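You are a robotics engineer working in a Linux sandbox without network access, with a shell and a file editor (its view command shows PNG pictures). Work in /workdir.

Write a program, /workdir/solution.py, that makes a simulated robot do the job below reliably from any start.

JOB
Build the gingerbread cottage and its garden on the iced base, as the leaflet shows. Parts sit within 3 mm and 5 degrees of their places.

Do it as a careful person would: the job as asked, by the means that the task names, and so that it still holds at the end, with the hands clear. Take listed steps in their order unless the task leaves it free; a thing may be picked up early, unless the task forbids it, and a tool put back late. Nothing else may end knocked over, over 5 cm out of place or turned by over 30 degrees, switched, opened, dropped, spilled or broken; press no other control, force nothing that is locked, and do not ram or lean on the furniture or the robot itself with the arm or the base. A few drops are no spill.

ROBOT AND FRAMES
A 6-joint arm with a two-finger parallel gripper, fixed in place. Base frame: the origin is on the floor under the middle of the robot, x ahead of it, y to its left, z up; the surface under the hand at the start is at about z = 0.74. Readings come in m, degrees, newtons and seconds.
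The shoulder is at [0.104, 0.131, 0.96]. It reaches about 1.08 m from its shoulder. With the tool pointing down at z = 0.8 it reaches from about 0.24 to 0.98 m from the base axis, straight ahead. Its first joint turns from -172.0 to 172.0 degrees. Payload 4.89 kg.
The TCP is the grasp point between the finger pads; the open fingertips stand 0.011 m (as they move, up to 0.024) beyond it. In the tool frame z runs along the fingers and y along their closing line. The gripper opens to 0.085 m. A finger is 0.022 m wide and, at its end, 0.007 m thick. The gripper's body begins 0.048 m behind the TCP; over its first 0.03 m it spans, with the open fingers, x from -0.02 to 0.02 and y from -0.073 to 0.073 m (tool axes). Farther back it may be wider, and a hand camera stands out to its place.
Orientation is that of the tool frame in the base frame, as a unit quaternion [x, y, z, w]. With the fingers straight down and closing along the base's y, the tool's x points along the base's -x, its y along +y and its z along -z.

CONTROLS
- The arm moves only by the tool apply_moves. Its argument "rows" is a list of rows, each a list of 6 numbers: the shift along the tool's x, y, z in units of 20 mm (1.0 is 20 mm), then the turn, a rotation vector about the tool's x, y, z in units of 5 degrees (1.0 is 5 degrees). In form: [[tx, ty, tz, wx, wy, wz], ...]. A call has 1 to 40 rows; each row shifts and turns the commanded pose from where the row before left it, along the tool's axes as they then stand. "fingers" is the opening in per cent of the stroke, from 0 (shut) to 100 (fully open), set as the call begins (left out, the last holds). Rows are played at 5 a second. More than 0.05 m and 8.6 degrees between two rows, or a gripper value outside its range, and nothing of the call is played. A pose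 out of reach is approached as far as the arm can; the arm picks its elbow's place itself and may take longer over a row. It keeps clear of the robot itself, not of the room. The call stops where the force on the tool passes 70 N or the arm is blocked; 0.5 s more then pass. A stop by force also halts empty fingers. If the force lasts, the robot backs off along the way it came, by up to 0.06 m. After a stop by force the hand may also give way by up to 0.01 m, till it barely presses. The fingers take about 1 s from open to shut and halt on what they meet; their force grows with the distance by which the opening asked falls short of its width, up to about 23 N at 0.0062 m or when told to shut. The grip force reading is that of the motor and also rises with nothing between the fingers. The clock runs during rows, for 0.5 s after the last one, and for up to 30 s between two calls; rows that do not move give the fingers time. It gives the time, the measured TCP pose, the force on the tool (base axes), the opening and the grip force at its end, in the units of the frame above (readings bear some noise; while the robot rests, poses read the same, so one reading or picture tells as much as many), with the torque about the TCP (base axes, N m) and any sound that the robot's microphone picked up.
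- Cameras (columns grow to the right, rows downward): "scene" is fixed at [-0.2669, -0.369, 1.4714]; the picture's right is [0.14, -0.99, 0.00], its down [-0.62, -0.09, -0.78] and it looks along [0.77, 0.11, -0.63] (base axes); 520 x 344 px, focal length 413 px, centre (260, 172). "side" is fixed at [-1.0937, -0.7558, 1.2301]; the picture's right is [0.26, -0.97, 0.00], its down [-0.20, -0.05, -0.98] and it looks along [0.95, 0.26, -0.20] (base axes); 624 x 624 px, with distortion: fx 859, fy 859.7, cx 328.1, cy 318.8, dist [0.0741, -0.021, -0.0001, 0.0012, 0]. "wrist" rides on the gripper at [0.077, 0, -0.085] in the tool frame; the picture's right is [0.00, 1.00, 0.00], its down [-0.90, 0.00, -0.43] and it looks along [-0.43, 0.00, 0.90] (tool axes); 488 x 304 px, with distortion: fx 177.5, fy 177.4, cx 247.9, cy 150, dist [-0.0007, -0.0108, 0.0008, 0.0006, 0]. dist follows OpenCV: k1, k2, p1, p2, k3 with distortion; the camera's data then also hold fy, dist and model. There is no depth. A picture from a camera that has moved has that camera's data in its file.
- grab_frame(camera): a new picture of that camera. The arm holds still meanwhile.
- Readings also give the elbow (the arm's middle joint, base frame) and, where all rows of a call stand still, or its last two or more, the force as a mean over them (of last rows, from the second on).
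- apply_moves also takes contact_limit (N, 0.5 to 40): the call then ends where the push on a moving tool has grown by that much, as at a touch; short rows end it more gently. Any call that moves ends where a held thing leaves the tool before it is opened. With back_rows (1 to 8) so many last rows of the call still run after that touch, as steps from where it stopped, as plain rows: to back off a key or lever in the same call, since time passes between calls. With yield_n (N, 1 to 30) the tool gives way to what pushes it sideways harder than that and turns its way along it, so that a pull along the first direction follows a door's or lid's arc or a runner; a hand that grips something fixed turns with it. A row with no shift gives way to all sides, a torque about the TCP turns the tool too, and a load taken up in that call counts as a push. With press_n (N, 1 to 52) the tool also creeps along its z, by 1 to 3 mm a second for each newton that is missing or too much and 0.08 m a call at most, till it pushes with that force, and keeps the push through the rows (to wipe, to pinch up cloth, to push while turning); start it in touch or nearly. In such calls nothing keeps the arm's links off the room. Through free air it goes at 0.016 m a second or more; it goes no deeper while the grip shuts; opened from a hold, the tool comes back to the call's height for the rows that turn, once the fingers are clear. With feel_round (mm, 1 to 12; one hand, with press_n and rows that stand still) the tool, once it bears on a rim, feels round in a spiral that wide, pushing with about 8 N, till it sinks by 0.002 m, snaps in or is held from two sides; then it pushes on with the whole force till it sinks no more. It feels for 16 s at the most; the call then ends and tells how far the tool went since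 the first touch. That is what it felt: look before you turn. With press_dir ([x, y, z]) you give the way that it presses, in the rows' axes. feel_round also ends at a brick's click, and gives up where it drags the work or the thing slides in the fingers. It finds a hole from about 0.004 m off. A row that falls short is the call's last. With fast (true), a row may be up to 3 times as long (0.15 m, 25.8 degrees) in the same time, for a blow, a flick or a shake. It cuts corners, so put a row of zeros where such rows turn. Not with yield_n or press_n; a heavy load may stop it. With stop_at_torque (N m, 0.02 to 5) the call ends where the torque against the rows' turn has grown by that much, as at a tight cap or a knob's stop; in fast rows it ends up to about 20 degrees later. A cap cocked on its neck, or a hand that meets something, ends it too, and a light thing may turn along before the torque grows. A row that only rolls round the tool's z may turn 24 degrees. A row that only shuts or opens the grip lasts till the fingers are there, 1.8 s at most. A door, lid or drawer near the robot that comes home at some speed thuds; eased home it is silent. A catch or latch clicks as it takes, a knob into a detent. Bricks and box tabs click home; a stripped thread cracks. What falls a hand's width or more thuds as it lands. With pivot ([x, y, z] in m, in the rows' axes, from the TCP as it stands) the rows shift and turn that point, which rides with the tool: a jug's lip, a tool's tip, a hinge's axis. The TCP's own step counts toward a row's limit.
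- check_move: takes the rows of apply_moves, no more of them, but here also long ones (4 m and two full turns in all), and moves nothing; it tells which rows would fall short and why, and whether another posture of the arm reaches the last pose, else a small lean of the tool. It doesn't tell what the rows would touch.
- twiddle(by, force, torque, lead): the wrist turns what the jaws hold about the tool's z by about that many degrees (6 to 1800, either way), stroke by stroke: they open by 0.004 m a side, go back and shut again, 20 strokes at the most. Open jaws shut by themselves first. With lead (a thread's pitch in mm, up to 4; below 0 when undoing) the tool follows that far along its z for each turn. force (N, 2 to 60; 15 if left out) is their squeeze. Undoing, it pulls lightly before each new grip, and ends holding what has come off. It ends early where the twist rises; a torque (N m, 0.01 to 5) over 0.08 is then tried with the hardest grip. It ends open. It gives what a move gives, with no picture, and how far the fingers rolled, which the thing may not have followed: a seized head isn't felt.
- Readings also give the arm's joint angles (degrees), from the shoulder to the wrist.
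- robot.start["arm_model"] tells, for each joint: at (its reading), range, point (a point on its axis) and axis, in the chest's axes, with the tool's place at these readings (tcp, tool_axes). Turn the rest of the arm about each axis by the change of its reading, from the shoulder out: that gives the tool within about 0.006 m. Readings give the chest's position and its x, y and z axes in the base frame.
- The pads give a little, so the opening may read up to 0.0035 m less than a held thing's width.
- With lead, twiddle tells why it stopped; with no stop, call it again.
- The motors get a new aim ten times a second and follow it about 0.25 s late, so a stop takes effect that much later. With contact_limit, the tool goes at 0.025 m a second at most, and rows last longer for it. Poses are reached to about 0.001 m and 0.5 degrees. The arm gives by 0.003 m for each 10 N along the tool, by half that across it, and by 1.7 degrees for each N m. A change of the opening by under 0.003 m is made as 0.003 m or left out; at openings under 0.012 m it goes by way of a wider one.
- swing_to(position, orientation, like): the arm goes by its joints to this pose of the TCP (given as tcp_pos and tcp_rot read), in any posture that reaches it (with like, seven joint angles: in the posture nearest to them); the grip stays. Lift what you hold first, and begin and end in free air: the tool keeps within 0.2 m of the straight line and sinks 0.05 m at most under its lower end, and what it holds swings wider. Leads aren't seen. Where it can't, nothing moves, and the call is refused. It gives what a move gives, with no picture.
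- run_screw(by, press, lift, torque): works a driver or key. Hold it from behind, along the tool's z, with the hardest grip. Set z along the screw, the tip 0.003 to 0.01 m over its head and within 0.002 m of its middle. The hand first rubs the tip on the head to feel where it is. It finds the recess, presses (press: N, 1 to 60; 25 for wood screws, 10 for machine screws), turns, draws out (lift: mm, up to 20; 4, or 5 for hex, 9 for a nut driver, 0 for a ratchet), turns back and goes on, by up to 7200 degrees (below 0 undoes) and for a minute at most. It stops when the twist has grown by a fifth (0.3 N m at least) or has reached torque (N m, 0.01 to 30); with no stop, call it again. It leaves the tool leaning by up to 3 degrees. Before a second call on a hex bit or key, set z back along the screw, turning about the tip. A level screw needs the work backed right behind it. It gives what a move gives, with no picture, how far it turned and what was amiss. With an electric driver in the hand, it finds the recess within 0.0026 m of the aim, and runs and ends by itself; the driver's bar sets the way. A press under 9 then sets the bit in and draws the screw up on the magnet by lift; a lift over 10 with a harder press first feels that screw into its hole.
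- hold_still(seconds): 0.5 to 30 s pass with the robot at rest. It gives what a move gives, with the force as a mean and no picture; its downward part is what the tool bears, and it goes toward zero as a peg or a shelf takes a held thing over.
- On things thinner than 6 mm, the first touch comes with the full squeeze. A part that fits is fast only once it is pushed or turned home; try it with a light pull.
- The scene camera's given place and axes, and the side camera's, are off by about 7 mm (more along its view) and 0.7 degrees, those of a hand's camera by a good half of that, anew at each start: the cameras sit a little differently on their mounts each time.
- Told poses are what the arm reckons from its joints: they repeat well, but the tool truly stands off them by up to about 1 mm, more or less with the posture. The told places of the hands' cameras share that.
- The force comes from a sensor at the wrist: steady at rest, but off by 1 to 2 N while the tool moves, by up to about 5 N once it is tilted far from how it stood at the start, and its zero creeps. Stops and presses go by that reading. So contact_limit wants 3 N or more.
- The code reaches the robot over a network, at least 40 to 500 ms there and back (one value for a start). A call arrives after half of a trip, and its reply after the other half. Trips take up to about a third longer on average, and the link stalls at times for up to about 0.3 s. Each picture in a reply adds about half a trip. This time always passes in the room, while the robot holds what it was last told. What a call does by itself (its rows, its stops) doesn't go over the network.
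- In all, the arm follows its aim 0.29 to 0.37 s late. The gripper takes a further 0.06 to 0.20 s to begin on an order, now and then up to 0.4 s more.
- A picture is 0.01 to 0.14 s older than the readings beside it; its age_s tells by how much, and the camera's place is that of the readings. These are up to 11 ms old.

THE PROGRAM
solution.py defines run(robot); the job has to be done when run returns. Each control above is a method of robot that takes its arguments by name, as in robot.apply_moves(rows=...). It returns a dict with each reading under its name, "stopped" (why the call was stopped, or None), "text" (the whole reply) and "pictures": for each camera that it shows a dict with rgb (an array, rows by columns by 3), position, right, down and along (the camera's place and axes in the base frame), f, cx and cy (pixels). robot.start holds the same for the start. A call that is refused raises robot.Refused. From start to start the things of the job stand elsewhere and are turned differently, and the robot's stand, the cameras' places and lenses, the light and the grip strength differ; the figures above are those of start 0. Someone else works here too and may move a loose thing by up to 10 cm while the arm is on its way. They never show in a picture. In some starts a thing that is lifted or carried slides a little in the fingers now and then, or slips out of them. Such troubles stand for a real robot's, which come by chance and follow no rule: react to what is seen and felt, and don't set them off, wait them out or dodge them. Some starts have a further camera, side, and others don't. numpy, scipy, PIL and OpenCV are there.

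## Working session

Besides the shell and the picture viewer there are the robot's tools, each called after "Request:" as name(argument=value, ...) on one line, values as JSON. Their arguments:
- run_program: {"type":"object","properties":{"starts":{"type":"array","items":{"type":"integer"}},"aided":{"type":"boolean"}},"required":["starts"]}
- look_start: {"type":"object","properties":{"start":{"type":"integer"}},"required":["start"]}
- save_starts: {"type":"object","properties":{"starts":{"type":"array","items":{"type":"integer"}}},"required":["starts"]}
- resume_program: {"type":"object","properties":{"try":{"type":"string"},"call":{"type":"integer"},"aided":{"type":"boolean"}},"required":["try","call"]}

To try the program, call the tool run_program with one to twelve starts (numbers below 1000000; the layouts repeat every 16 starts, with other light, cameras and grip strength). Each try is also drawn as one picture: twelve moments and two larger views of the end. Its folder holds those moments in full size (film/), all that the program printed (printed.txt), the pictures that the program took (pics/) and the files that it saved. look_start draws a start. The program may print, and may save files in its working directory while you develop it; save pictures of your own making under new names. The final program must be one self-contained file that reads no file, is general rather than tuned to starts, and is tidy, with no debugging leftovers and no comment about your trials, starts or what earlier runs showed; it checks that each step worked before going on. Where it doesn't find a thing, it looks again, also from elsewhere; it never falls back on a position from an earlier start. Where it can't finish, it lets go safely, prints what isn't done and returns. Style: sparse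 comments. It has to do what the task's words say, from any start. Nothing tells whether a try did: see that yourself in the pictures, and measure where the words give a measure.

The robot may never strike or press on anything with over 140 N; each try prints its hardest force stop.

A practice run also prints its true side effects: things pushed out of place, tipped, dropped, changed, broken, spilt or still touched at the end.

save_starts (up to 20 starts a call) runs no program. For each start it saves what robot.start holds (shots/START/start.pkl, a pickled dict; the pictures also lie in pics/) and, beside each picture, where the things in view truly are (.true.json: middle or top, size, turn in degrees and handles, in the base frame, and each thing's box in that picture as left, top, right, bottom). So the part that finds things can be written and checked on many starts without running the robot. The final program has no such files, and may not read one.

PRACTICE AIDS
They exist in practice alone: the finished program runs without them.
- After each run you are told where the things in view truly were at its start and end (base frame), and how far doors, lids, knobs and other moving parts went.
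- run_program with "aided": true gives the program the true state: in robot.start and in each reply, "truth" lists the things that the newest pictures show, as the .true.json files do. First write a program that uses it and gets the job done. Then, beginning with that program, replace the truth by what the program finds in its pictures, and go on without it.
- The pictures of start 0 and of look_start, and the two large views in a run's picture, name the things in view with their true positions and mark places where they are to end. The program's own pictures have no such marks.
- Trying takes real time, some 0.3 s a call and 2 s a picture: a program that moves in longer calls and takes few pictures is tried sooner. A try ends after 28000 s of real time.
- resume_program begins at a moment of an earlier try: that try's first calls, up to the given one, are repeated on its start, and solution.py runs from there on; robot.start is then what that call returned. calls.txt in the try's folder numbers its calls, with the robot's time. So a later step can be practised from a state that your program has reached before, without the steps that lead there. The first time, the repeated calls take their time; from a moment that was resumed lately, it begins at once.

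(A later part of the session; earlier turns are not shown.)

```bash
cd /workdir && ls && cat build.sh && wc -l src/* && cat src/10_geometry.py src/20_vision.py
```

```text
build.sh
core.py
pics
runs
shots
solution.py
src
start0
tmp
#!/bin/bash
cd /workdir
cat src/[0-9]*.py > core.py
if [ "$1" = final ]; then cp core.py solution.py; else cat core.py src/dbg.py $1 > solution.py; fi
python3 -c "import solution"
  251 src/10_geometry.py
  264 src/20_vision.py
  146 src/30_arm.py
  469 src/40_job.py
   77 src/dbg.py
 1207 total
"""Builds the gingerbread cottage and its garden. Lengths are in mm, angles in degrees.

The board frame has its origin on the board under the middle of the iced base, x toward the
garden, y toward the back of the cottage and z up.
"""
import itertools

import cv2
import numpy as np
from scipy.optimize import least_squares
from scipy.spatial.transform import Rotation

UP = np.array([0.0, 0.0, 1.0])


class Trouble(Exception):
    """A step did not work."""


# ---------------------------------------------------------------- poses

def frame(shift=(0, 0, 0), turn=(0, 0, 0)):
    pose = np.eye(4)
    pose[:3, :3] = cv2.Rodrigues(np.radians(np.asarray(turn, float)))[0]
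    pose[:3, 3] = shift
    return pose


def yawed(shift, yaw):
    return frame(shift, (0, 0, yaw))


def from_axes(origin, x, z):
    z = unit(z)
    y = unit(np.cross(z, x))
    pose = frame(origin)
    pose[:3, :3] = np.column_stack([np.cross(y, z), y, z])
    return pose


def inv(pose):
    back = np.eye(4)
    back[:3, :3] = pose[:3, :3].T
    back[:3, 3] = -pose[:3, :3].T @ pose[:3, 3]
    return back


def carry(pose, points):
    return np.asarray(points, float) @ pose[:3, :3].T + pose[:3, 3]


def turn_of(pose):
    return Rotation.from_matrix(pose[:3, :3]).as_rotvec(degrees=True)


def raised(pose, height):
    return frame(UP * height) @ pose


def unit(v):
    v = np.asarray(v, float)
    return v / np.maximum(np.linalg.norm(v, axis=-1, keepdims=True), 1e-9)


def gap(a, b):
    """Distance and angle between two poses."""
    return np.linalg.norm(a[:3, 3] - b[:3, 3]), np.linalg.norm(turn_of(inv(a) @ b))


def span(reach, step):
    count = int(round(reach / step))
    return np.arange(-count, count + 1) * step


# ---------------------------------------------------------------- shapes

def line(a, b, spacing=2.0, inset=1.0):
    """Rows of point and tangent along a straight edge."""
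    a, b = np.asarray(a, float), np.asarray(b, float)
    length = np.linalg.norm(b - a)
    if length < 3 * inset:
        return np.zeros((0, 6))
    at = np.linspace(inset, length - inset, max(2, int(length / spacing)))
    way = (b - a) / length
    return np.column_stack([a + at[:, None] * way, np.tile(way, (len(at), 1))])


def ring(centre, axis, radius, count):
    basis = from_axes(centre, np.roll(axis, 1) + (0.3, 0.5, 0.1), axis)[:3, :3]
    angle = np.linspace(0, 2 * np.pi, count, endpoint=False)
    out = np.column_stack([np.cos(angle), np.sin(angle), 0 * angle]) @ basis.T
    return np.column_stack([centre + radius * out, np.cross(basis[:, 2], out)])


class Prism:
    """An outline in x and z, drawn out along y."""
    GRAIN = 0.25

    def __init__(self, outline, half):
        self.outline, self.half = np.array(outline, float), half
        low, high = self.outline.min(0), self.outline.max(0)
        self.low, self.high = np.array([low[0], -half, low[1]]), np.array([high[0], half, high[1]])
        self.corner = low - 2
        filled = np.zeros(((high - low + 4) / self.GRAIN).astype(int)[::-1] + 1, np.uint8)
        cv2.fillPoly(filled, [np.round((self.outline - self.corner) / self.GRAIN).astype(np.int32)], 1)
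        self.inside = cv2.erode(filled, np.ones((3, 3), np.uint8)) > 0
        self.outside = cv2.distanceTransform(1 - filled, cv2.DIST_L2, 5) * self.GRAIN
        rims = []
        for before, here, after in zip(np.roll(self.outline, 1, 0), self.outline, np.roll(self.outline, -1, 0)):
            rims += [line((here[0], y, here[1]), (after[0], y, after[1])) for y in (-half, half)]
            if unit(here - before) @ unit(after - here) < 0.6:
                rims.append(line((here[0], -half, here[1]), (here[0], half, here[1]), min(2.0, half / 5)))
        self.rims = np.vstack(rims)

    def edges(self, eye):
        return self.rims[~self.hides(self.rims[:, :3], eye)]

    def cell(self, points):
        index = np.round((points[..., ::2] - self.corner) / self.GRAIN).astype(int)
        index = np.clip(index, 0, np.array(self.inside.shape[::-1]) - 1)
        return index[..., 1], index[..., 0]

    def hides(self, points, eye):
        ray = eye - points
        ray = np.where(abs(ray) < 1e-6, 1e-6, ray)
        ends = np.stack([(self.low + 0.02 - points) / ray, (self.high - 0.02 - points) / ray])
        enter, leave = np.maximum(ends.min(0).max(1), 0), np.minimum(ends.max(0).min(1), 1)
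        at = enter[:, None] + (leave - enter)[:, None] * np.linspace(0, 1, 40)
        samples = points[:, None] + at[..., None] * ray[:, None]
        return (leave > enter) & self.inside[self.cell(samples)].any(1)

    def distance(self, points):
        near = np.clip(points, self.low, self.high)
        return np.hypot(np.linalg.norm(points - near, axis=-1), self.outside[self.cell(near)])


def box(half_x, half_y, bottom, top):
    return Prism([(-half_x, bottom), (half_x, bottom), (half_x, top), (-half_x, top)], half_y)


def biscuit(right_half):
    return Prism(right_half + [(-x, z) for x, z in right_half[::-1] if x], 3.5)


class Rungs:
    """The short edges across a biscuit's rim. They show even between the fingers that hold it."""
    in_hand = True

    def __init__(self, prism):
        self.prism = prism
        self.rims = np.array([(x, y, z, 0, 1, 0) for x, z in prism.outline for y in (-1.5, -0.5, 0.5, 1.5)])

    def edges(self, eye):
        return self.rims[~self.prism.hides(self.rims[:, :3], eye)]


class Round:
    """Balls (centre, radius) and rods (end, end, radius); their edges depend on the view."""

    def __init__(self, balls=(), rods=()):
        self.balls = [(np.array(c, float), r) for c, r in balls]
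        self.rods = [(np.array(a, float), np.array(b, float), r) for a, b, r in rods]

    def edges(self, eye):
        rims = []
        for centre, radius in self.balls:
            sine = radius / np.linalg.norm(eye - centre)
            way = unit(eye - centre)
            rims.append(ring(centre + way * radius * sine, way, radius * np.sqrt(1 - sine ** 2), 48))
        for a, b, radius in self.rods:
            way = unit(b - a)
            out = eye - a - way * ((eye - a) @ way)
            sine = radius / max(np.linalg.norm(out), radius)
            side = np.cross(way, unit(out)) * np.sqrt(1 - sine ** 2)
            for sign in (-1, 1):
                offset = radius * (unit(out) * sine + sign * side)
                rims.append(line(a + offset, b + offset))
            rims += [ring(end, way, radius, 20) for end in (a, b)]
        rims = np.vstack(rims)
        return rims[~self.hides(rims[:, :3], eye)]

    def distance(self, points):
        apart = [np.linalg.norm(points - centre, axis=-1) - radius for centre, radius in self.balls]
        for a, b, radius in self.rods:
            way, length = unit(b - a), np.linalg.norm(b - a)
            along = (points - a) @ way
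            across = np.linalg.norm(points - a - along[..., None] * way, axis=-1)
            apart.append(np.maximum(across - radius, abs(along - length / 2) - length / 2))
        return np.min(apart, axis=0)

    def hides(self, points, eye):
        samples = points[:, None] + unit(eye - points)[:, None] * np.arange(0.5, 90, 1.5)[:, None]
        return (self.distance(samples) < -0.2).any(1)


class Group:
    """A shape with attachments that hide things and take up room, but show no edges."""

    def __init__(self, main, *others):
        self.main, self.all = main, (main, *others)

    def edges(self, eye):
        rims = self.main.edges(eye)
        return rims[~self.hides(rims[:, :3], eye)]

    def hides(self, points, eye):
        return np.any([shape.hides(points, eye) for shape in self.all], axis=0)

    def distance(self, points):
        return np.min([shape.distance(points) for shape in self.all], axis=0)


class Icing:
    """The edges of the base's white top; the white lies to the left of each tangent."""
    bright_left = True

    def __init__(self):
        rims = [line((-105, -95, ICING), (105, -95, ICING), 5), line((125, -75, ICING), (125, 75, ICING), 5),
                line((105, 95, ICING), (-105, 95, ICING), 5), line((-125, 75, ICING), (-125, -75, ICING), 5)]
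        for cut in CUTS:
            cut = np.column_stack([cut, np.full(len(cut), ICING)])
            rims += [line(a, b, 3, 2) for a, b in zip(cut, np.roll(cut, -1, 0))]
        self.rims = np.vstack(rims + [ring(np.array([*HOLE, ICING]), -UP, 3.4, 12)])

    def edges(self, eye):
        return self.rims


TABLE = 740.0
BOARD_THICKNESS = 10.0
ICING = 18.0
SLOT_FLOOR = 8.0
HOUSE = np.array([-30.0, 5.0])
TREE = np.array([78.0, -35.0])
HOLE = np.array([82.0, 52.0])
CROSS_ARM = np.array([(-4.2, 4.2), (-4.2, 18.7), (4.2, 18.7)])
CUTS = [HOUSE + (x, 0) + np.array([(-4.2, -58.7), (-4.2, 58.7), (4.2, 58.7), (4.2, -58.7)]) for x in (-42, 42)]
CUTS.append(TREE + np.vstack([CROSS_ARM @ yawed((0, 0, 0), 90 * k)[:2, :2] for k in range(4)]))

BASE_TOP = Icing()
WALL = biscuit([(58, 0), (58, 66), (46.2, 66), (44.2, 64), (44.2, 36), (35.8, 36), (35.8, 64), (33.8, 66)])
GABLE = biscuit([(37.8, 0), (37.8, 28), (46.2, 28), (46.2, 0), (60, 0), (60, 52), (70.5, 62.5), (63.5, 69.5),
                 (56, 62), (0, 118)])
TREE_SIDE = [(18, 0), (18, 12), (32, 12), (20, 38), (27, 38), (14.5, 60), (20, 60)]
NOTCHED_TREE = biscuit(TREE_SIDE + [(11.5, 82), (6.2, 82), (4.2, 80), (4.2, 40)])
POINTED_TREE = biscuit([(4.2, 42), (4.2, 0)] + TREE_SIDE + [(0, 104)])
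ROOF = Group(box(38, 62, 0, 6), Round(balls=[((0, 0, 17), 9)], rods=[((0, 0, 6), (0, 0, 17), 9)]))
STICK = Round(rods=[((0, -60, 0), (0, 60, 0), 6)])
BALL = Round(balls=[((0, 0, 0), 15)])
TIP = np.array([0.0, 0.0, -66.0])
LOLLIPOP = Round(balls=[((0, 0, 0), 15), (TIP + 1.2 * UP, 1.2)], rods=[((0, 0, -14), (0, 0, -61), 2.5)])


# ---------------------------------------------------------------- the hand

def fingertip(opening):
    """How far the fingertips stand beyond the TCP."""
    return np.sqrt(57.5 ** 2 - (opening / 2 - 5.7) ** 2) - 33.0


def finger_hulls(opening):
    """Corner points of the fingers' convex pieces, in the tool frame."""
    tip, inner = fingertip(opening), opening / 2
    pieces = [[(11, inner, tip), (11, inner + 8, tip), (11, inner, tip - 38), (11, inner + 16, tip - 30)],
              [(14, inner + 1, tip - 38), (14, inner + 16, tip - 28), (14, inner + 33, tip - 48),
               (14, inner + 1, tip - 50)],
              [(20, inner + 3, tip - 48), (20, inner + 32, tip - 48), (20, 72, -70), (20, 7, -75)]]
    hulls = [np.array([(sx * x, side * y, z) for x, y, z in piece for sx in (-1, 1)])
             for piece in pieces for side in (-1, 1)]
    return hulls + [np.array(list(itertools.product((-20, 20), (-30, 30), (-48, -75))))]


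# ---------------------------------------------------------------- pictures

class View:
    """A picture with its camera; mount corrects the camera's told pose."""

    def __init__(self, picture, mount=np.eye(4), tool=None, opening=None):
        axes = Rotation.from_matrix(np.column_stack([picture[k] for k in ('right', 'down', 'along')]))
        self.told = frame(np.array(picture['position']) * 1000, axes.as_rotvec(degrees=True))
        self.pose, self.tool = self.told @ mount, tool
        self.focal = np.array([picture['f'], picture.get('fy', picture['f'])])
        self.centre = np.array([picture['cx'], picture['cy']]) - 0.5
        self.dist = np.array(picture.get('dist', np.zeros(5)), float)
        self.rgb = np.asarray(picture['rgb'], np.float32)
        soft = cv2.GaussianBlur(self.rgb, (0, 0), 0.5)
        level = cv2.GaussianBlur(self.rgb.mean(2), (0, 0), 2.5)[..., None] + 25
        self.slopes = [cv2.Scharr(soft, cv2.CV_32F, *way) / 32 for way in ((1, 0), (0, 1))]
        self.level = level
        self.inside = np.zeros(self.rgb.shape[:2], np.uint8)
        self.inside[3:-3, 3:-3] = 1
        self.free = self.inside.copy()
        if tool is not None:
            for hull in finger_hulls(opening):
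                pixels = np.round(self.project(carry(tool, hull))).astype(np.int32)
                cv2.fillConvexPoly(self.free, cv2.convexHull(pixels), 0)
            self.free = cv2.erode(self.free, np.ones((5, 5), np.uint8))

    @property
    def eye(self):
        return self.pose[:3, 3]

    def project(self, points, pose=None):
        local = carry(inv(self.pose if pose is None else pose), points)
        depth = np.maximum(local[..., 2], 1.0)
        x, y = local[..., 0] / depth, local[..., 1] / depth
        k1, k2, p1, p2, k3 = self.dist
        r2 = np.minimum(x * x + y * y, 3.6)
        radial = 1 + r2 * (k1 + r2 * (k2 + r2 * k3))
        bent = np.stack([x * radial + 2 * p1 * x * y + p2 * (r2 + 2 * x * x),
                         y * radial + p1 * (r2 + 2 * y * y) + 2 * p2 * x * y], -1)
        return np.clip(bent * self.focal + self.centre, -5000, 5000)

    def ray(self, pixel):
        matrix = np.array([[self.focal[0], 0, self.centre[0]], [0, self.focal[1], self.centre[1]], [0, 0, 1]])
        x, y = cv2.undistortPoints(np.array([[pixel]], float), matrix, self.dist)[0, 0]
        return unit(self.pose[:3, :3] @ (x, y, 1))

    def at_height(self, pixel, height):
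        ray = self.ray(pixel)
        return self.eye + ray * (height - self.eye[2]) / min(ray[2], -0.05)

    @staticmethod
    def sample(image, pixels, how=cv2.INTER_LINEAR):
        grid = pixels.reshape(-1, pixels.shape[-2], 2).astype(np.float32)
        return cv2.remap(image, grid, None, how).reshape(pixels.shape[:-1] + image.shape[2:])

    def shows(self, pixels, shape=None):
        return self.sample(self.inside if hasattr(shape, 'in_hand') else self.free, pixels, cv2.INTER_NEAREST) > 0

    def colours(self, points):
        """Colours at these points, and where they are in plain view."""
        pixels = self.project(points)
        return self.sample(self.rgb, pixels), self.shows(pixels)

    def contrast(self, pixels, normals, signed=False, how=cv2.INTER_LINEAR):
        """Colour change across an edge; signed, it counts only a rise of brightness."""
        change = sum(self.sample(self.slopes[k], pixels, how) * normals[..., k, None] for k in (0, 1))
        return np.maximum(change[..., 1], 0) if signed else np.sqrt((change ** 2).mean(-1))

    def visible_edges(self, shape, pose, others):
        rims = shape.edges(carry(inv(pose), self.eye))
        points = carry(pose, rims[:, :3])
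        if not len(points):
            return rims
        keep = self.shows(self.project(points), shape)
        for other, where in others:
            back = inv(where)
            keep &= ~other.hides(carry(back, points), carry(back, self.eye))
        return rims[keep]

    def outline(self, points, tangents):
        """Pixels of edge points and the normals there, to the left of the tangents."""
        pixels = self.project(points)
        way = unit(self.project(points + 0.1 * tangents) - pixels)
        return pixels, way[..., ::-1] * (1, -1)

    def match(self, shape, pose, others, reach):
        """Model points, with the nearest clear edge in the picture for each."""
        rims = self.visible_edges(shape, pose, others)
        if not len(rims):
            return np.zeros((0, 3)), np.zeros((0, 2)), np.zeros((0, 2)), np.zeros(0)
        pixels, normals = self.outline(carry(pose, rims[:, :3]), rims[:, 3:] @ pose[:3, :3].T)
        offsets = span(reach + 0.25, 0.25)
        profile = self.contrast(pixels[:, None] + offsets[:, None] * normals[:, None], normals[:, None],
                                getattr(shape, 'bright_left', False), cv2.INTER_CUBIC)
        left, middle, right = profile[:, :-2], profile[:, 1:-1], profile[:, 2:]
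        peaks = middle * (middle > left) * (middle >= right)
        best = (peaks * np.exp(-(offsets[1:-1] / reach) ** 2)).argmax(1)
        left, middle, right, peak = (a[np.arange(len(best)), best] for a in (left, middle, right, peaks))
        offset = offsets[1 + best] + 0.125 * (right - left) / np.maximum(2 * middle - left - right, 1e-3) * (peak > 0)
        strength = peak / self.sample(self.level[..., 0], pixels)
        return rims[:, :3], pixels + offset[:, None] * normals, normals, np.clip((strength - 0.015) / 0.06, 0, 1)


def search(views, shape, poses, others=()):
    """The one of these poses whose edges lie best on the pictures' edges."""
    poses = np.array(poses)
    middle = poses[len(poses) // 2]
    score = np.zeros(len(poses))
    for view in views:
        rims = view.visible_edges(shape, middle, others)
        rims = rims[::max(1, len(rims) // 200)]
        for first in range(0, len(poses) if len(rims) else 0, 2000):
            turns = poses[first:first + 2000, :3, :3].transpose(0, 2, 1)
            points = rims[:, :3] @ turns + poses[first:first + 2000, None, :3, 3]
            pixels, normals = view.outline(points, rims[:, 3:] @ turns)
            strength = view.contrast(pixels, normals, getattr(shape, 'bright_left', False))
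            strength = strength / (view.sample(view.level[..., 0], pixels) + 1) * view.shows(pixels, shape)
            score[first:first + 2000] += (strength / (strength + 0.06)).sum(1)
    return poses[score.argmax()]


def around(pose, **spans):
    """Poses near this one; x, y, z shift along its axes and rx, ry, rz turn about them."""
    steps = [span(*spans[key]) if key in spans else [0.0] for key in ('x', 'y', 'z', 'rx', 'ry', 'rz')]
    steps = np.array(list(itertools.product(*steps)))
    moves = np.tile(np.eye(4), (len(steps), 1, 1))
    moves[:, :3, 3] = steps[:, :3]
    moves[:, :3, :3] = Rotation.from_rotvec(steps[:, 3:], degrees=True).as_matrix()
    return pose @ moves


def refine(views, shape, pose, doubt, others=(), reaches=(3, 2, 1.5, 1.5)):
    """Fits the pose to the edges. Gives the pose and the share of edges that it explains."""
    doubt = np.array(doubt, float)
    free = doubt > 0
    values = np.zeros(free.sum())

    def moved(values):
        step = np.zeros(6)
        step[free] = values
        return pose @ frame(step[:3], step[3:])

    for reach in reaches:
        matches = [view.match(shape, moved(values), others, reach) for view in views]
        weight = np.concatenate([m[3] for m in matches])
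        if weight.sum() < 8:
            return pose, 0.0

        def misses(values):
            now = moved(values)
            return np.concatenate([((view.project(carry(now, points)) - found) * normals).sum(1)
                                   for view, (points, found, normals, _) in zip(views, matches)])

        for _ in range(4):
            miss = misses(values)
            slope = np.column_stack([(misses(values + step) - miss) / 0.01 for step in 0.01 * np.eye(len(values))])
            trust = weight / (1 + (miss / (0.25 * reach)) ** 2) ** 2
            normal = slope.T @ (slope * trust[:, None]) + np.diag(doubt[free] ** -2)
            values = values - np.linalg.solve(normal, slope.T @ (trust * miss) + values * doubt[free] ** -2)
    return moved(values), float(np.mean((weight > 0.2) & (abs(misses(values)) < 0.8)))


def spot_base(view, height, centre, reach, grain):
    """Matches the base's pattern in the picture as seen from above. Gives a score and the board's pose."""
    grid = np.stack(np.meshgrid(span(reach, grain), span(reach, grain)), -1) + centre
    colours, seen = view.colours(np.dstack([grid, np.full(grid.shape[:2], height + ICING)]))
    if seen.sum() < 100:
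        return -1.0, None
    white = np.log(colours.min(2) + 20)
    white[~seen] = np.median(white[seen])
    pattern = np.full((341, 341), -0.5, np.float32)
    cv2.rectangle(pattern, (170 - 105, 170 - 75), (170 + 105, 170 + 75), 0.0, 40)
    cv2.rectangle(pattern, (170 - 105, 170 - 75), (170 + 105, 170 + 75), 0.0, -1)
    cv2.fillPoly(pattern, [np.round(cut + 170).astype(np.int32) for cut in CUTS], -1.2)
    pattern = cv2.GaussianBlur(pattern, (0, 0), grain / 2)
    used = np.zeros_like(pattern)
    used[170 - 110:170 + 111, 170 - 140:170 + 141] = 1
    steps = span(180, grain)
    local = np.stack(np.meshgrid(steps, steps), -1)
    best = (-1.0, None)
    for yaw in range(0, 360, 3):
        pixels = local @ yawed((0, 0, 0), yaw)[:2, :2] + 170
        scores = cv2.matchTemplate(white, View.sample(pattern, pixels), cv2.TM_CCOEFF_NORMED,
                                   mask=View.sample(used, pixels, cv2.INTER_NEAREST))
        scores[~(abs(scores) <= 1)] = -1
        row, column = np.unravel_index(scores.argmax(), scores.shape)
        if scores[row, column] > best[0]:
            place = grid[row + len(steps) // 2, column + len(steps) // 2]
            best = (float(scores[row, column]), yawed((*place, height), yaw))
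    return best


def is_red(rgb):
    red, green, blue = np.moveaxis(rgb + 4, -1, 0)
    return (red > 1.9 * green) & (blue > 0.72 * green) & (red > 60)


def is_orange(rgb):
    red, green, blue = np.moveaxis(rgb + 4, -1, 0)
    return (blue < 0.3 * red) & (green > 0.36 * red) & (green < 0.8 * red) & (red > 0.55 * np.percentile(red, 70))


def whitest(views, poses):
    """The one of these poses of the lollipop whose stick is most white beside its surroundings."""
    along = np.arange(-62, -18, 2.0)[:, None]
    score = np.zeros(len(poses))
    for view in views:
        middle = poses[:, None, :3, 3] + along * poses[:, None, :3, 2]
        aside = 5.5 * unit(np.cross(poses[:, None, :3, 2], middle - view.eye))
        (on, seen), (left, _), (right, _) = (view.colours(middle + k * aside) for k in (0, -1, 1))
        lead = np.log((on.min(2) + 20) / (np.maximum(left.min(2), right.min(2)) + 20))
        score += (np.clip(lead, -0.1, 0.2) * seen).sum(1)
    return poses[score.argmax()]


def blobs(view, test, height, radius):
    """Places at this height of round patches of a colour that are about this large."""
    mask = cv2.morphologyEx(test(view.rgb).astype(np.uint8), cv2.MORPH_CLOSE, np.ones((3, 3), np.uint8))
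    found = []
    for contour in cv2.findContours(mask, cv2.RETR_EXTERNAL, cv2.CHAIN_APPROX_NONE)[0]:
        pixel, sides, _ = cv2.minAreaRect(contour)
        point = view.at_height(pixel, height)
        across = 2 * radius * view.focal[0] / carry(inv(view.pose), point)[2]
        if 0.45 * across < min(sides) + 1 < 1.5 * across and max(sides) < 2.5 * across:
            found.append(point)
    return found


def calibrate(views, boards, start):
    """The camera's mount and the board's pose that explain all views; boards holds each view's own fit."""
    matches = [view.match(BASE_TOP, board, (), 2) for view, board in zip(views, boards)]

    def unpack(values):
        return frame(values[:3], values[3:6]), start @ yawed(values[6:9], values[9])

    def misses(values):
        mount, board = unpack(values)
        return np.concatenate([((view.project(carry(board, points), view.told @ mount) - found) * normals).sum(1)
                               * weight for view, (points, found, normals, weight) in zip(views, matches)])

    rough = least_squares(misses, np.zeros(10), loss='soft_l1', f_scale=0.5)
    fine = least_squares(misses, rough.x, loss='cauchy', f_scale=0.3)
    return (*unpack(fine.x), float(np.median(abs(fine.fun))))
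```

```bash
cd /workdir && cat src/30_arm.py src/dbg.py
```

```text
# ---------------------------------------------------------------- the arm

STILL = [0.0] * 6
TRAVEL_STEP = 30.0
FINE_STEP = 3.0


def hand_balls(opening):
    """Rows of centre and radius that cover the hand and its camera, in the tool frame."""
    tip, inner = fingertip(opening), opening / 2
    balls = []
    for side in (-1, 1):
        balls += [(x, side * (inner + y), tip - 0.5, 0.5) for x in (-10.5, -3.5, 3.5, 10.5) for y in (0.5, 6.5)]
        balls += [(x, side * (inner + 4 + 0.2 * back), tip - back, 4)
                  for x in (-7, 0, 7) for back in (4, 10, 16, 22, 28, 34)]
        joint, knuckle = np.array([inner + 22, tip - 48]), np.array([51 + 0.12 * opening, -63 - 0.27 * opening])
        links = [joint + (knuckle - joint) * k for k in np.linspace(-0.15, 1, 6)] + [(inner + 10, tip - 40)]
        balls += [(x, side * y, z, 9) for x in (-8, 8) for y, z in links]
        balls += [(x, side * (inner / 2 + 10), z, 11) for x in (-9, 9) for z in (-40, -55, -70)]
    balls += [(0, 0, z, 42) for z in range(-92, -250, -25)]
    return np.array(balls + [(86, 0, -102, 28), (55, 0, -128, 22)], float)


class Arm:
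    def __init__(self, robot):
        self.robot = robot
        model = robot.start['arm_model']
        chest = np.array(robot.start['chest position']) * 1000
        self.zero, self.limits = np.array(model['at']), np.array(model['range'])
        self.points, self.axes = np.array(model['point']) * 1000 + chest, np.array(model['axis'])
        x_axis, _, z_axis = model['tool_axes']
        self.rest = from_axes(np.array(model['tcp']) * 1000 + chest, x_axis, z_axis)
        self.note(robot.start)
        self.aim = self.tool

    def note(self, reply):
        self.tool = frame(np.array(reply['tcp_pos']) * 1000,
                          Rotation.from_quat(reply['tcp_rot']).as_rotvec(degrees=True))
        self.joints = np.array(reply['joint angles'], float)
        self.opening = reply['gripper_width'] * 1000
        self.force = np.array(reply.get('mean force') or reply['wrist_force'], float)
        self.squeeze = reply['gripper_force']
        self.stopped = reply['stopped']

    def chain(self, joints):
        """The tool's pose, and a point and the axis of each joint."""
        pose, points, axes = np.eye(4), [], []
        for angle, point, axis in zip(joints - self.zero, self.points, self.axes):
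            points.append(carry(pose, point))
            axes.append(pose[:3, :3] @ axis)
            pose = pose @ frame(point, axis * angle) @ frame(-point)
        return pose @ self.rest, np.array(points), np.array(axes)

    def solve(self, goal, joints):
        for _ in range(12):
            pose, points, axes = self.chain(joints)
            miss = np.r_[goal[:3, 3] - pose[:3, 3], 4 * turn_of(goal @ inv(pose))]
            if np.linalg.norm(miss) < 1:
                within = (joints >= self.limits[:, 0] + 3) & (joints <= self.limits[:, 1] - 3)
                return joints if within[self.axes.any(1)].all() and joints[3] > 15 else None
            slope = np.vstack([np.radians(np.cross(axes, pose[:3, 3] - points)).T, 4 * axes.T])
            joints = joints + np.clip(np.linalg.solve(slope.T @ slope + 0.02 * np.eye(7), slope.T @ miss), -25, 25)
        return None

    def link_balls(self, joints):
        points = self.chain(joints)[1]
        centres = np.vstack([np.linspace(points[3], points[4], 8), np.linspace(points[4], points[5], 4),
                             np.linspace(points[5], points[6], 3)])
        return np.column_stack([centres, np.full(len(centres), 58.0)])

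    def route(self, start, joints, goal):
        """A straight way to the goal that the joints allow: a function of progress, and stations on it."""
        quaternion = Rotation.from_matrix(goal[:3, :3] @ start[:3, :3].T).as_quat()
        short = (2 * np.degrees(np.arctan2(quaternion[2], quaternion[3])) + 180) % 360 - 180
        lean = turn_of(yawed((0, 0, 0), -short) @ goal @ inv(start))
        shift = goal[:3, 3] - start[:3, 3]
        for yaw in (short, short - np.copysign(360, short)):
            def way(done, yaw=yaw):
                pose = yawed((0, 0, 0), yaw * done) @ frame(turn=lean * done) @ start
                pose[:3, 3] = start[:3, 3] + shift * done
                return pose

            turn = abs(yaw) + np.linalg.norm(lean)
            stations, now = [], joints
            for done in np.linspace(0, 1, 2 + int(max(turn / 12, np.linalg.norm(shift) / 15)))[1:]:
                now = self.solve(way(done), now)
                if now is None:
                    break
                stations.append((way(done), now))
            else:
                return way, turn, stations
        return None

    def play(self, poses, **options):
        """Rows count from the commanded pose, which no reading tells, so aim keeps track of it."""
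        for first in range(0, len(poses), 40):
            batch = poses[first:first + 40]
            steps = [inv(last) @ pose for last, pose in zip([self.aim] + batch, batch)]
            rows = [[float(v) for v in np.r_[step[:3, 3] / 20, turn_of(step) / 5]] for step in steps]
            self.note(self.robot.apply_moves(rows=rows, **options))
            self.aim = self.tool if self.stopped else batch[-1]
            if self.stopped:
                return False
        return True

    def move(self, *goals, step=TRAVEL_STEP):
        """Goes through the goals in free air."""
        poses, pose, joints = [], self.aim, self.joints
        for goal in goals:
            found = self.route(pose, joints, goal)
            if found is None:
                raise Trouble('a pose is out of reach')
            way, turn, stations = found
            count = 1 + int(max(turn / 7.5, gap(pose, goal)[0] / step))
            poses += [way(done) for done in np.linspace(0, 1, count + 1)[1:]]
            pose, joints = goal, stations[-1][1]
        if not self.play(poses + [pose]):
            raise Trouble('the arm was stopped: ' + self.stopped)
        miss = inv(self.aim) @ self.tool
        self.aim = self.aim @ frame(0.3 * miss[:3, 3], 0.3 * turn_of(miss))

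    def land(self, goal):
        """Comes down exactly on the goal. The joints stick in small moves, so each try starts from above."""
        for _ in range(4):
            self.move(raised(goal, 14), goal, step=8)
            if np.linalg.norm((self.tool - goal)[:2, 3]) + gap(self.tool, goal)[1] < 0.55:
                break

    def feel(self, goal, limit=4.0, step=FINE_STEP):
        """Creeps straight to the goal, or till it touches something. Gives the way left."""
        shift = self.aim[:3, 3] - goal[:3, 3]
        count = 1 + int(np.linalg.norm(shift) / step)
        if self.play([frame(shift * left) @ goal for left in np.linspace(1, 0, count + 1)[1:]], contact_limit=limit):
            return 0.0
        left = (self.tool - goal)[:3, 3] @ unit(shift)
        self.aim = frame(unit(shift) * left) @ goal
        return left

    def fingers(self, opening):
        self.note(self.robot.apply_moves(rows=[STILL] * 2, fingers=float(np.clip(opening / 0.87, 0, 100))))
        return self.opening

    def picture(self, camera):
        return self.robot.grab_frame(camera=camera)['pictures'][camera]


# ---- development only
import pickle, traceback, time, os
_LOG = {'views': [], 'fits': [], 'calls': []}
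_job = [None]
_truth = [None]
def _pic(self, camera):
    r = self.robot.grab_frame(camera=camera)
    _truth[0] = r.get('truth')
    return r['pictures'][camera]
Arm.picture = _pic
def _fmt(pose):
    return '%s %s' % (np.round(pose[:3, 3], 2).tolist(), np.round(turn_of(pose), 2).tolist())
_view_init = View.__init__
def _vi(self, picture, mount=np.eye(4), tool=None, opening=None):
    _view_init(self, picture, mount, tool, opening)
    self.n = len(_LOG['views'])
    _LOG['views'].append((picture, mount, tool, opening))
    j = _job[0]
    _LOG.setdefault('held', []).append((j.load.name, j.held, _name(j.load.shape)) if j and j.load else None)
    _LOG.setdefault('truth', []).append(_truth[0])
View.__init__ = _vi
def _name(shape):
    return [k for k, v in globals().items() if v is shape and k.isupper()][0]
_refine = refine
def refine(views, shape, pose, doubt, *a, **k):
    out = _refine(views, shape, pose, doubt, *a, **k)
    others = a[0] if a else k.get('others', ())
    b = _job[0].board if _job[0].board is not None else np.eye(4)
    pts = [v.project(carry(out[0], v.visible_edges(shape, out[0], others)[:, :3])) for v in views]
    _LOG['fits'].append(([v.n for v in views], _name(shape), pose, out[0], out[1], pts, b))
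    print('  fit#%d %s views %s share %.2f moved %s at %s' % (len(_LOG['fits']) - 1, _name(shape), [v.n for v in views], out[1], _fmt(inv(pose) @ out[0]), _fmt(inv(b) @ out[0])))
    return out
_note = Arm.note
def _nt(self, reply):
    _note(self, reply)
    self.reply = reply
    _LOG['calls'].append({k: v for k, v in reply.items() if k not in ('pictures', 'arm_model')})
    extra = [l for l in reply['text'].split('\n') if l.split(':')[0] not in ('clock', 'tcp_pos', 'tcp_rot', 'wrist_force', 'mean force', 'torque', 'gripper_width', 'gripper_force', 'joint angles', 'elbow', 'chest position', 'chest axes', "joints allow a turn about the tool's z of") and 'changed by as much' not in l]
    if extra: print('  !! t=%.1f' % reply['clock'], extra)
Arm.note = _nt
def _wrap(cls, name, post=None):
    f = getattr(cls, name)
    def g(self, *a, **k):
        if post is None: print('==', name, [getattr(x, 'name', '') for x in a], 't=%.0f' % self.arm.reply['clock'], 'cpu %.0f' % time.process_time())
        try:
            r = f(self, *a, **k)
        except Trouble as e:
            if post is None: print('  TROUBLE in', name, e)
            raise
        if post: post(self, r, *a, **k)
        return r
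    setattr(cls, name, g)
def _pm(self, r, *goals, **k):
    d, a = gap(self.tool, goals[-1])
    if d > 1.6 or a > 0.6: print('  landed off %.2f mm %.2f deg' % (d, a))
_wrap(Arm, 'move', _pm)
_wrap(Arm, 'feel', lambda self, r, goal, *a, **k: print('  feel left %.2f' % r, np.round((inv(goal) @ self.tool)[:3, 3], 2), 'stop' if self.stopped else '', self.force, 'w %.1f' % self.opening))
_wrap(Arm, 'fingers', lambda self, r, o: o == 0 and print('  shut ->', round(r, 1), self.force, self.reply['gripper_force']))
_wrap(Job, 'survey', lambda self, r: print('  mount', _fmt(self.mount), 'board', _fmt(self.board)))
for _n in list(vars(Job)):
    if _n.split('_')[0] in ('fetch', 'seat', 'lay', 'plant', 'find', 'check', 'rescue', 'stand', 'shove'): _wrap(Job, _n)
_job_init = Job.__init__
def _ji(self, robot):
    _job[0] = self
    _job_init(self, robot)
Job.__init__ = _ji
_run = run
def run(robot):
    try:
        _run(robot)
    except Exception:
        print(traceback.format_exc())
    finally:
        print('END t=%.0f cpu %.0f views %d' % (_job[0].arm.reply['clock'], time.process_time(), len(_LOG['views'])))
        pickle.dump(_LOG, open('log.pkl', 'wb'))
```

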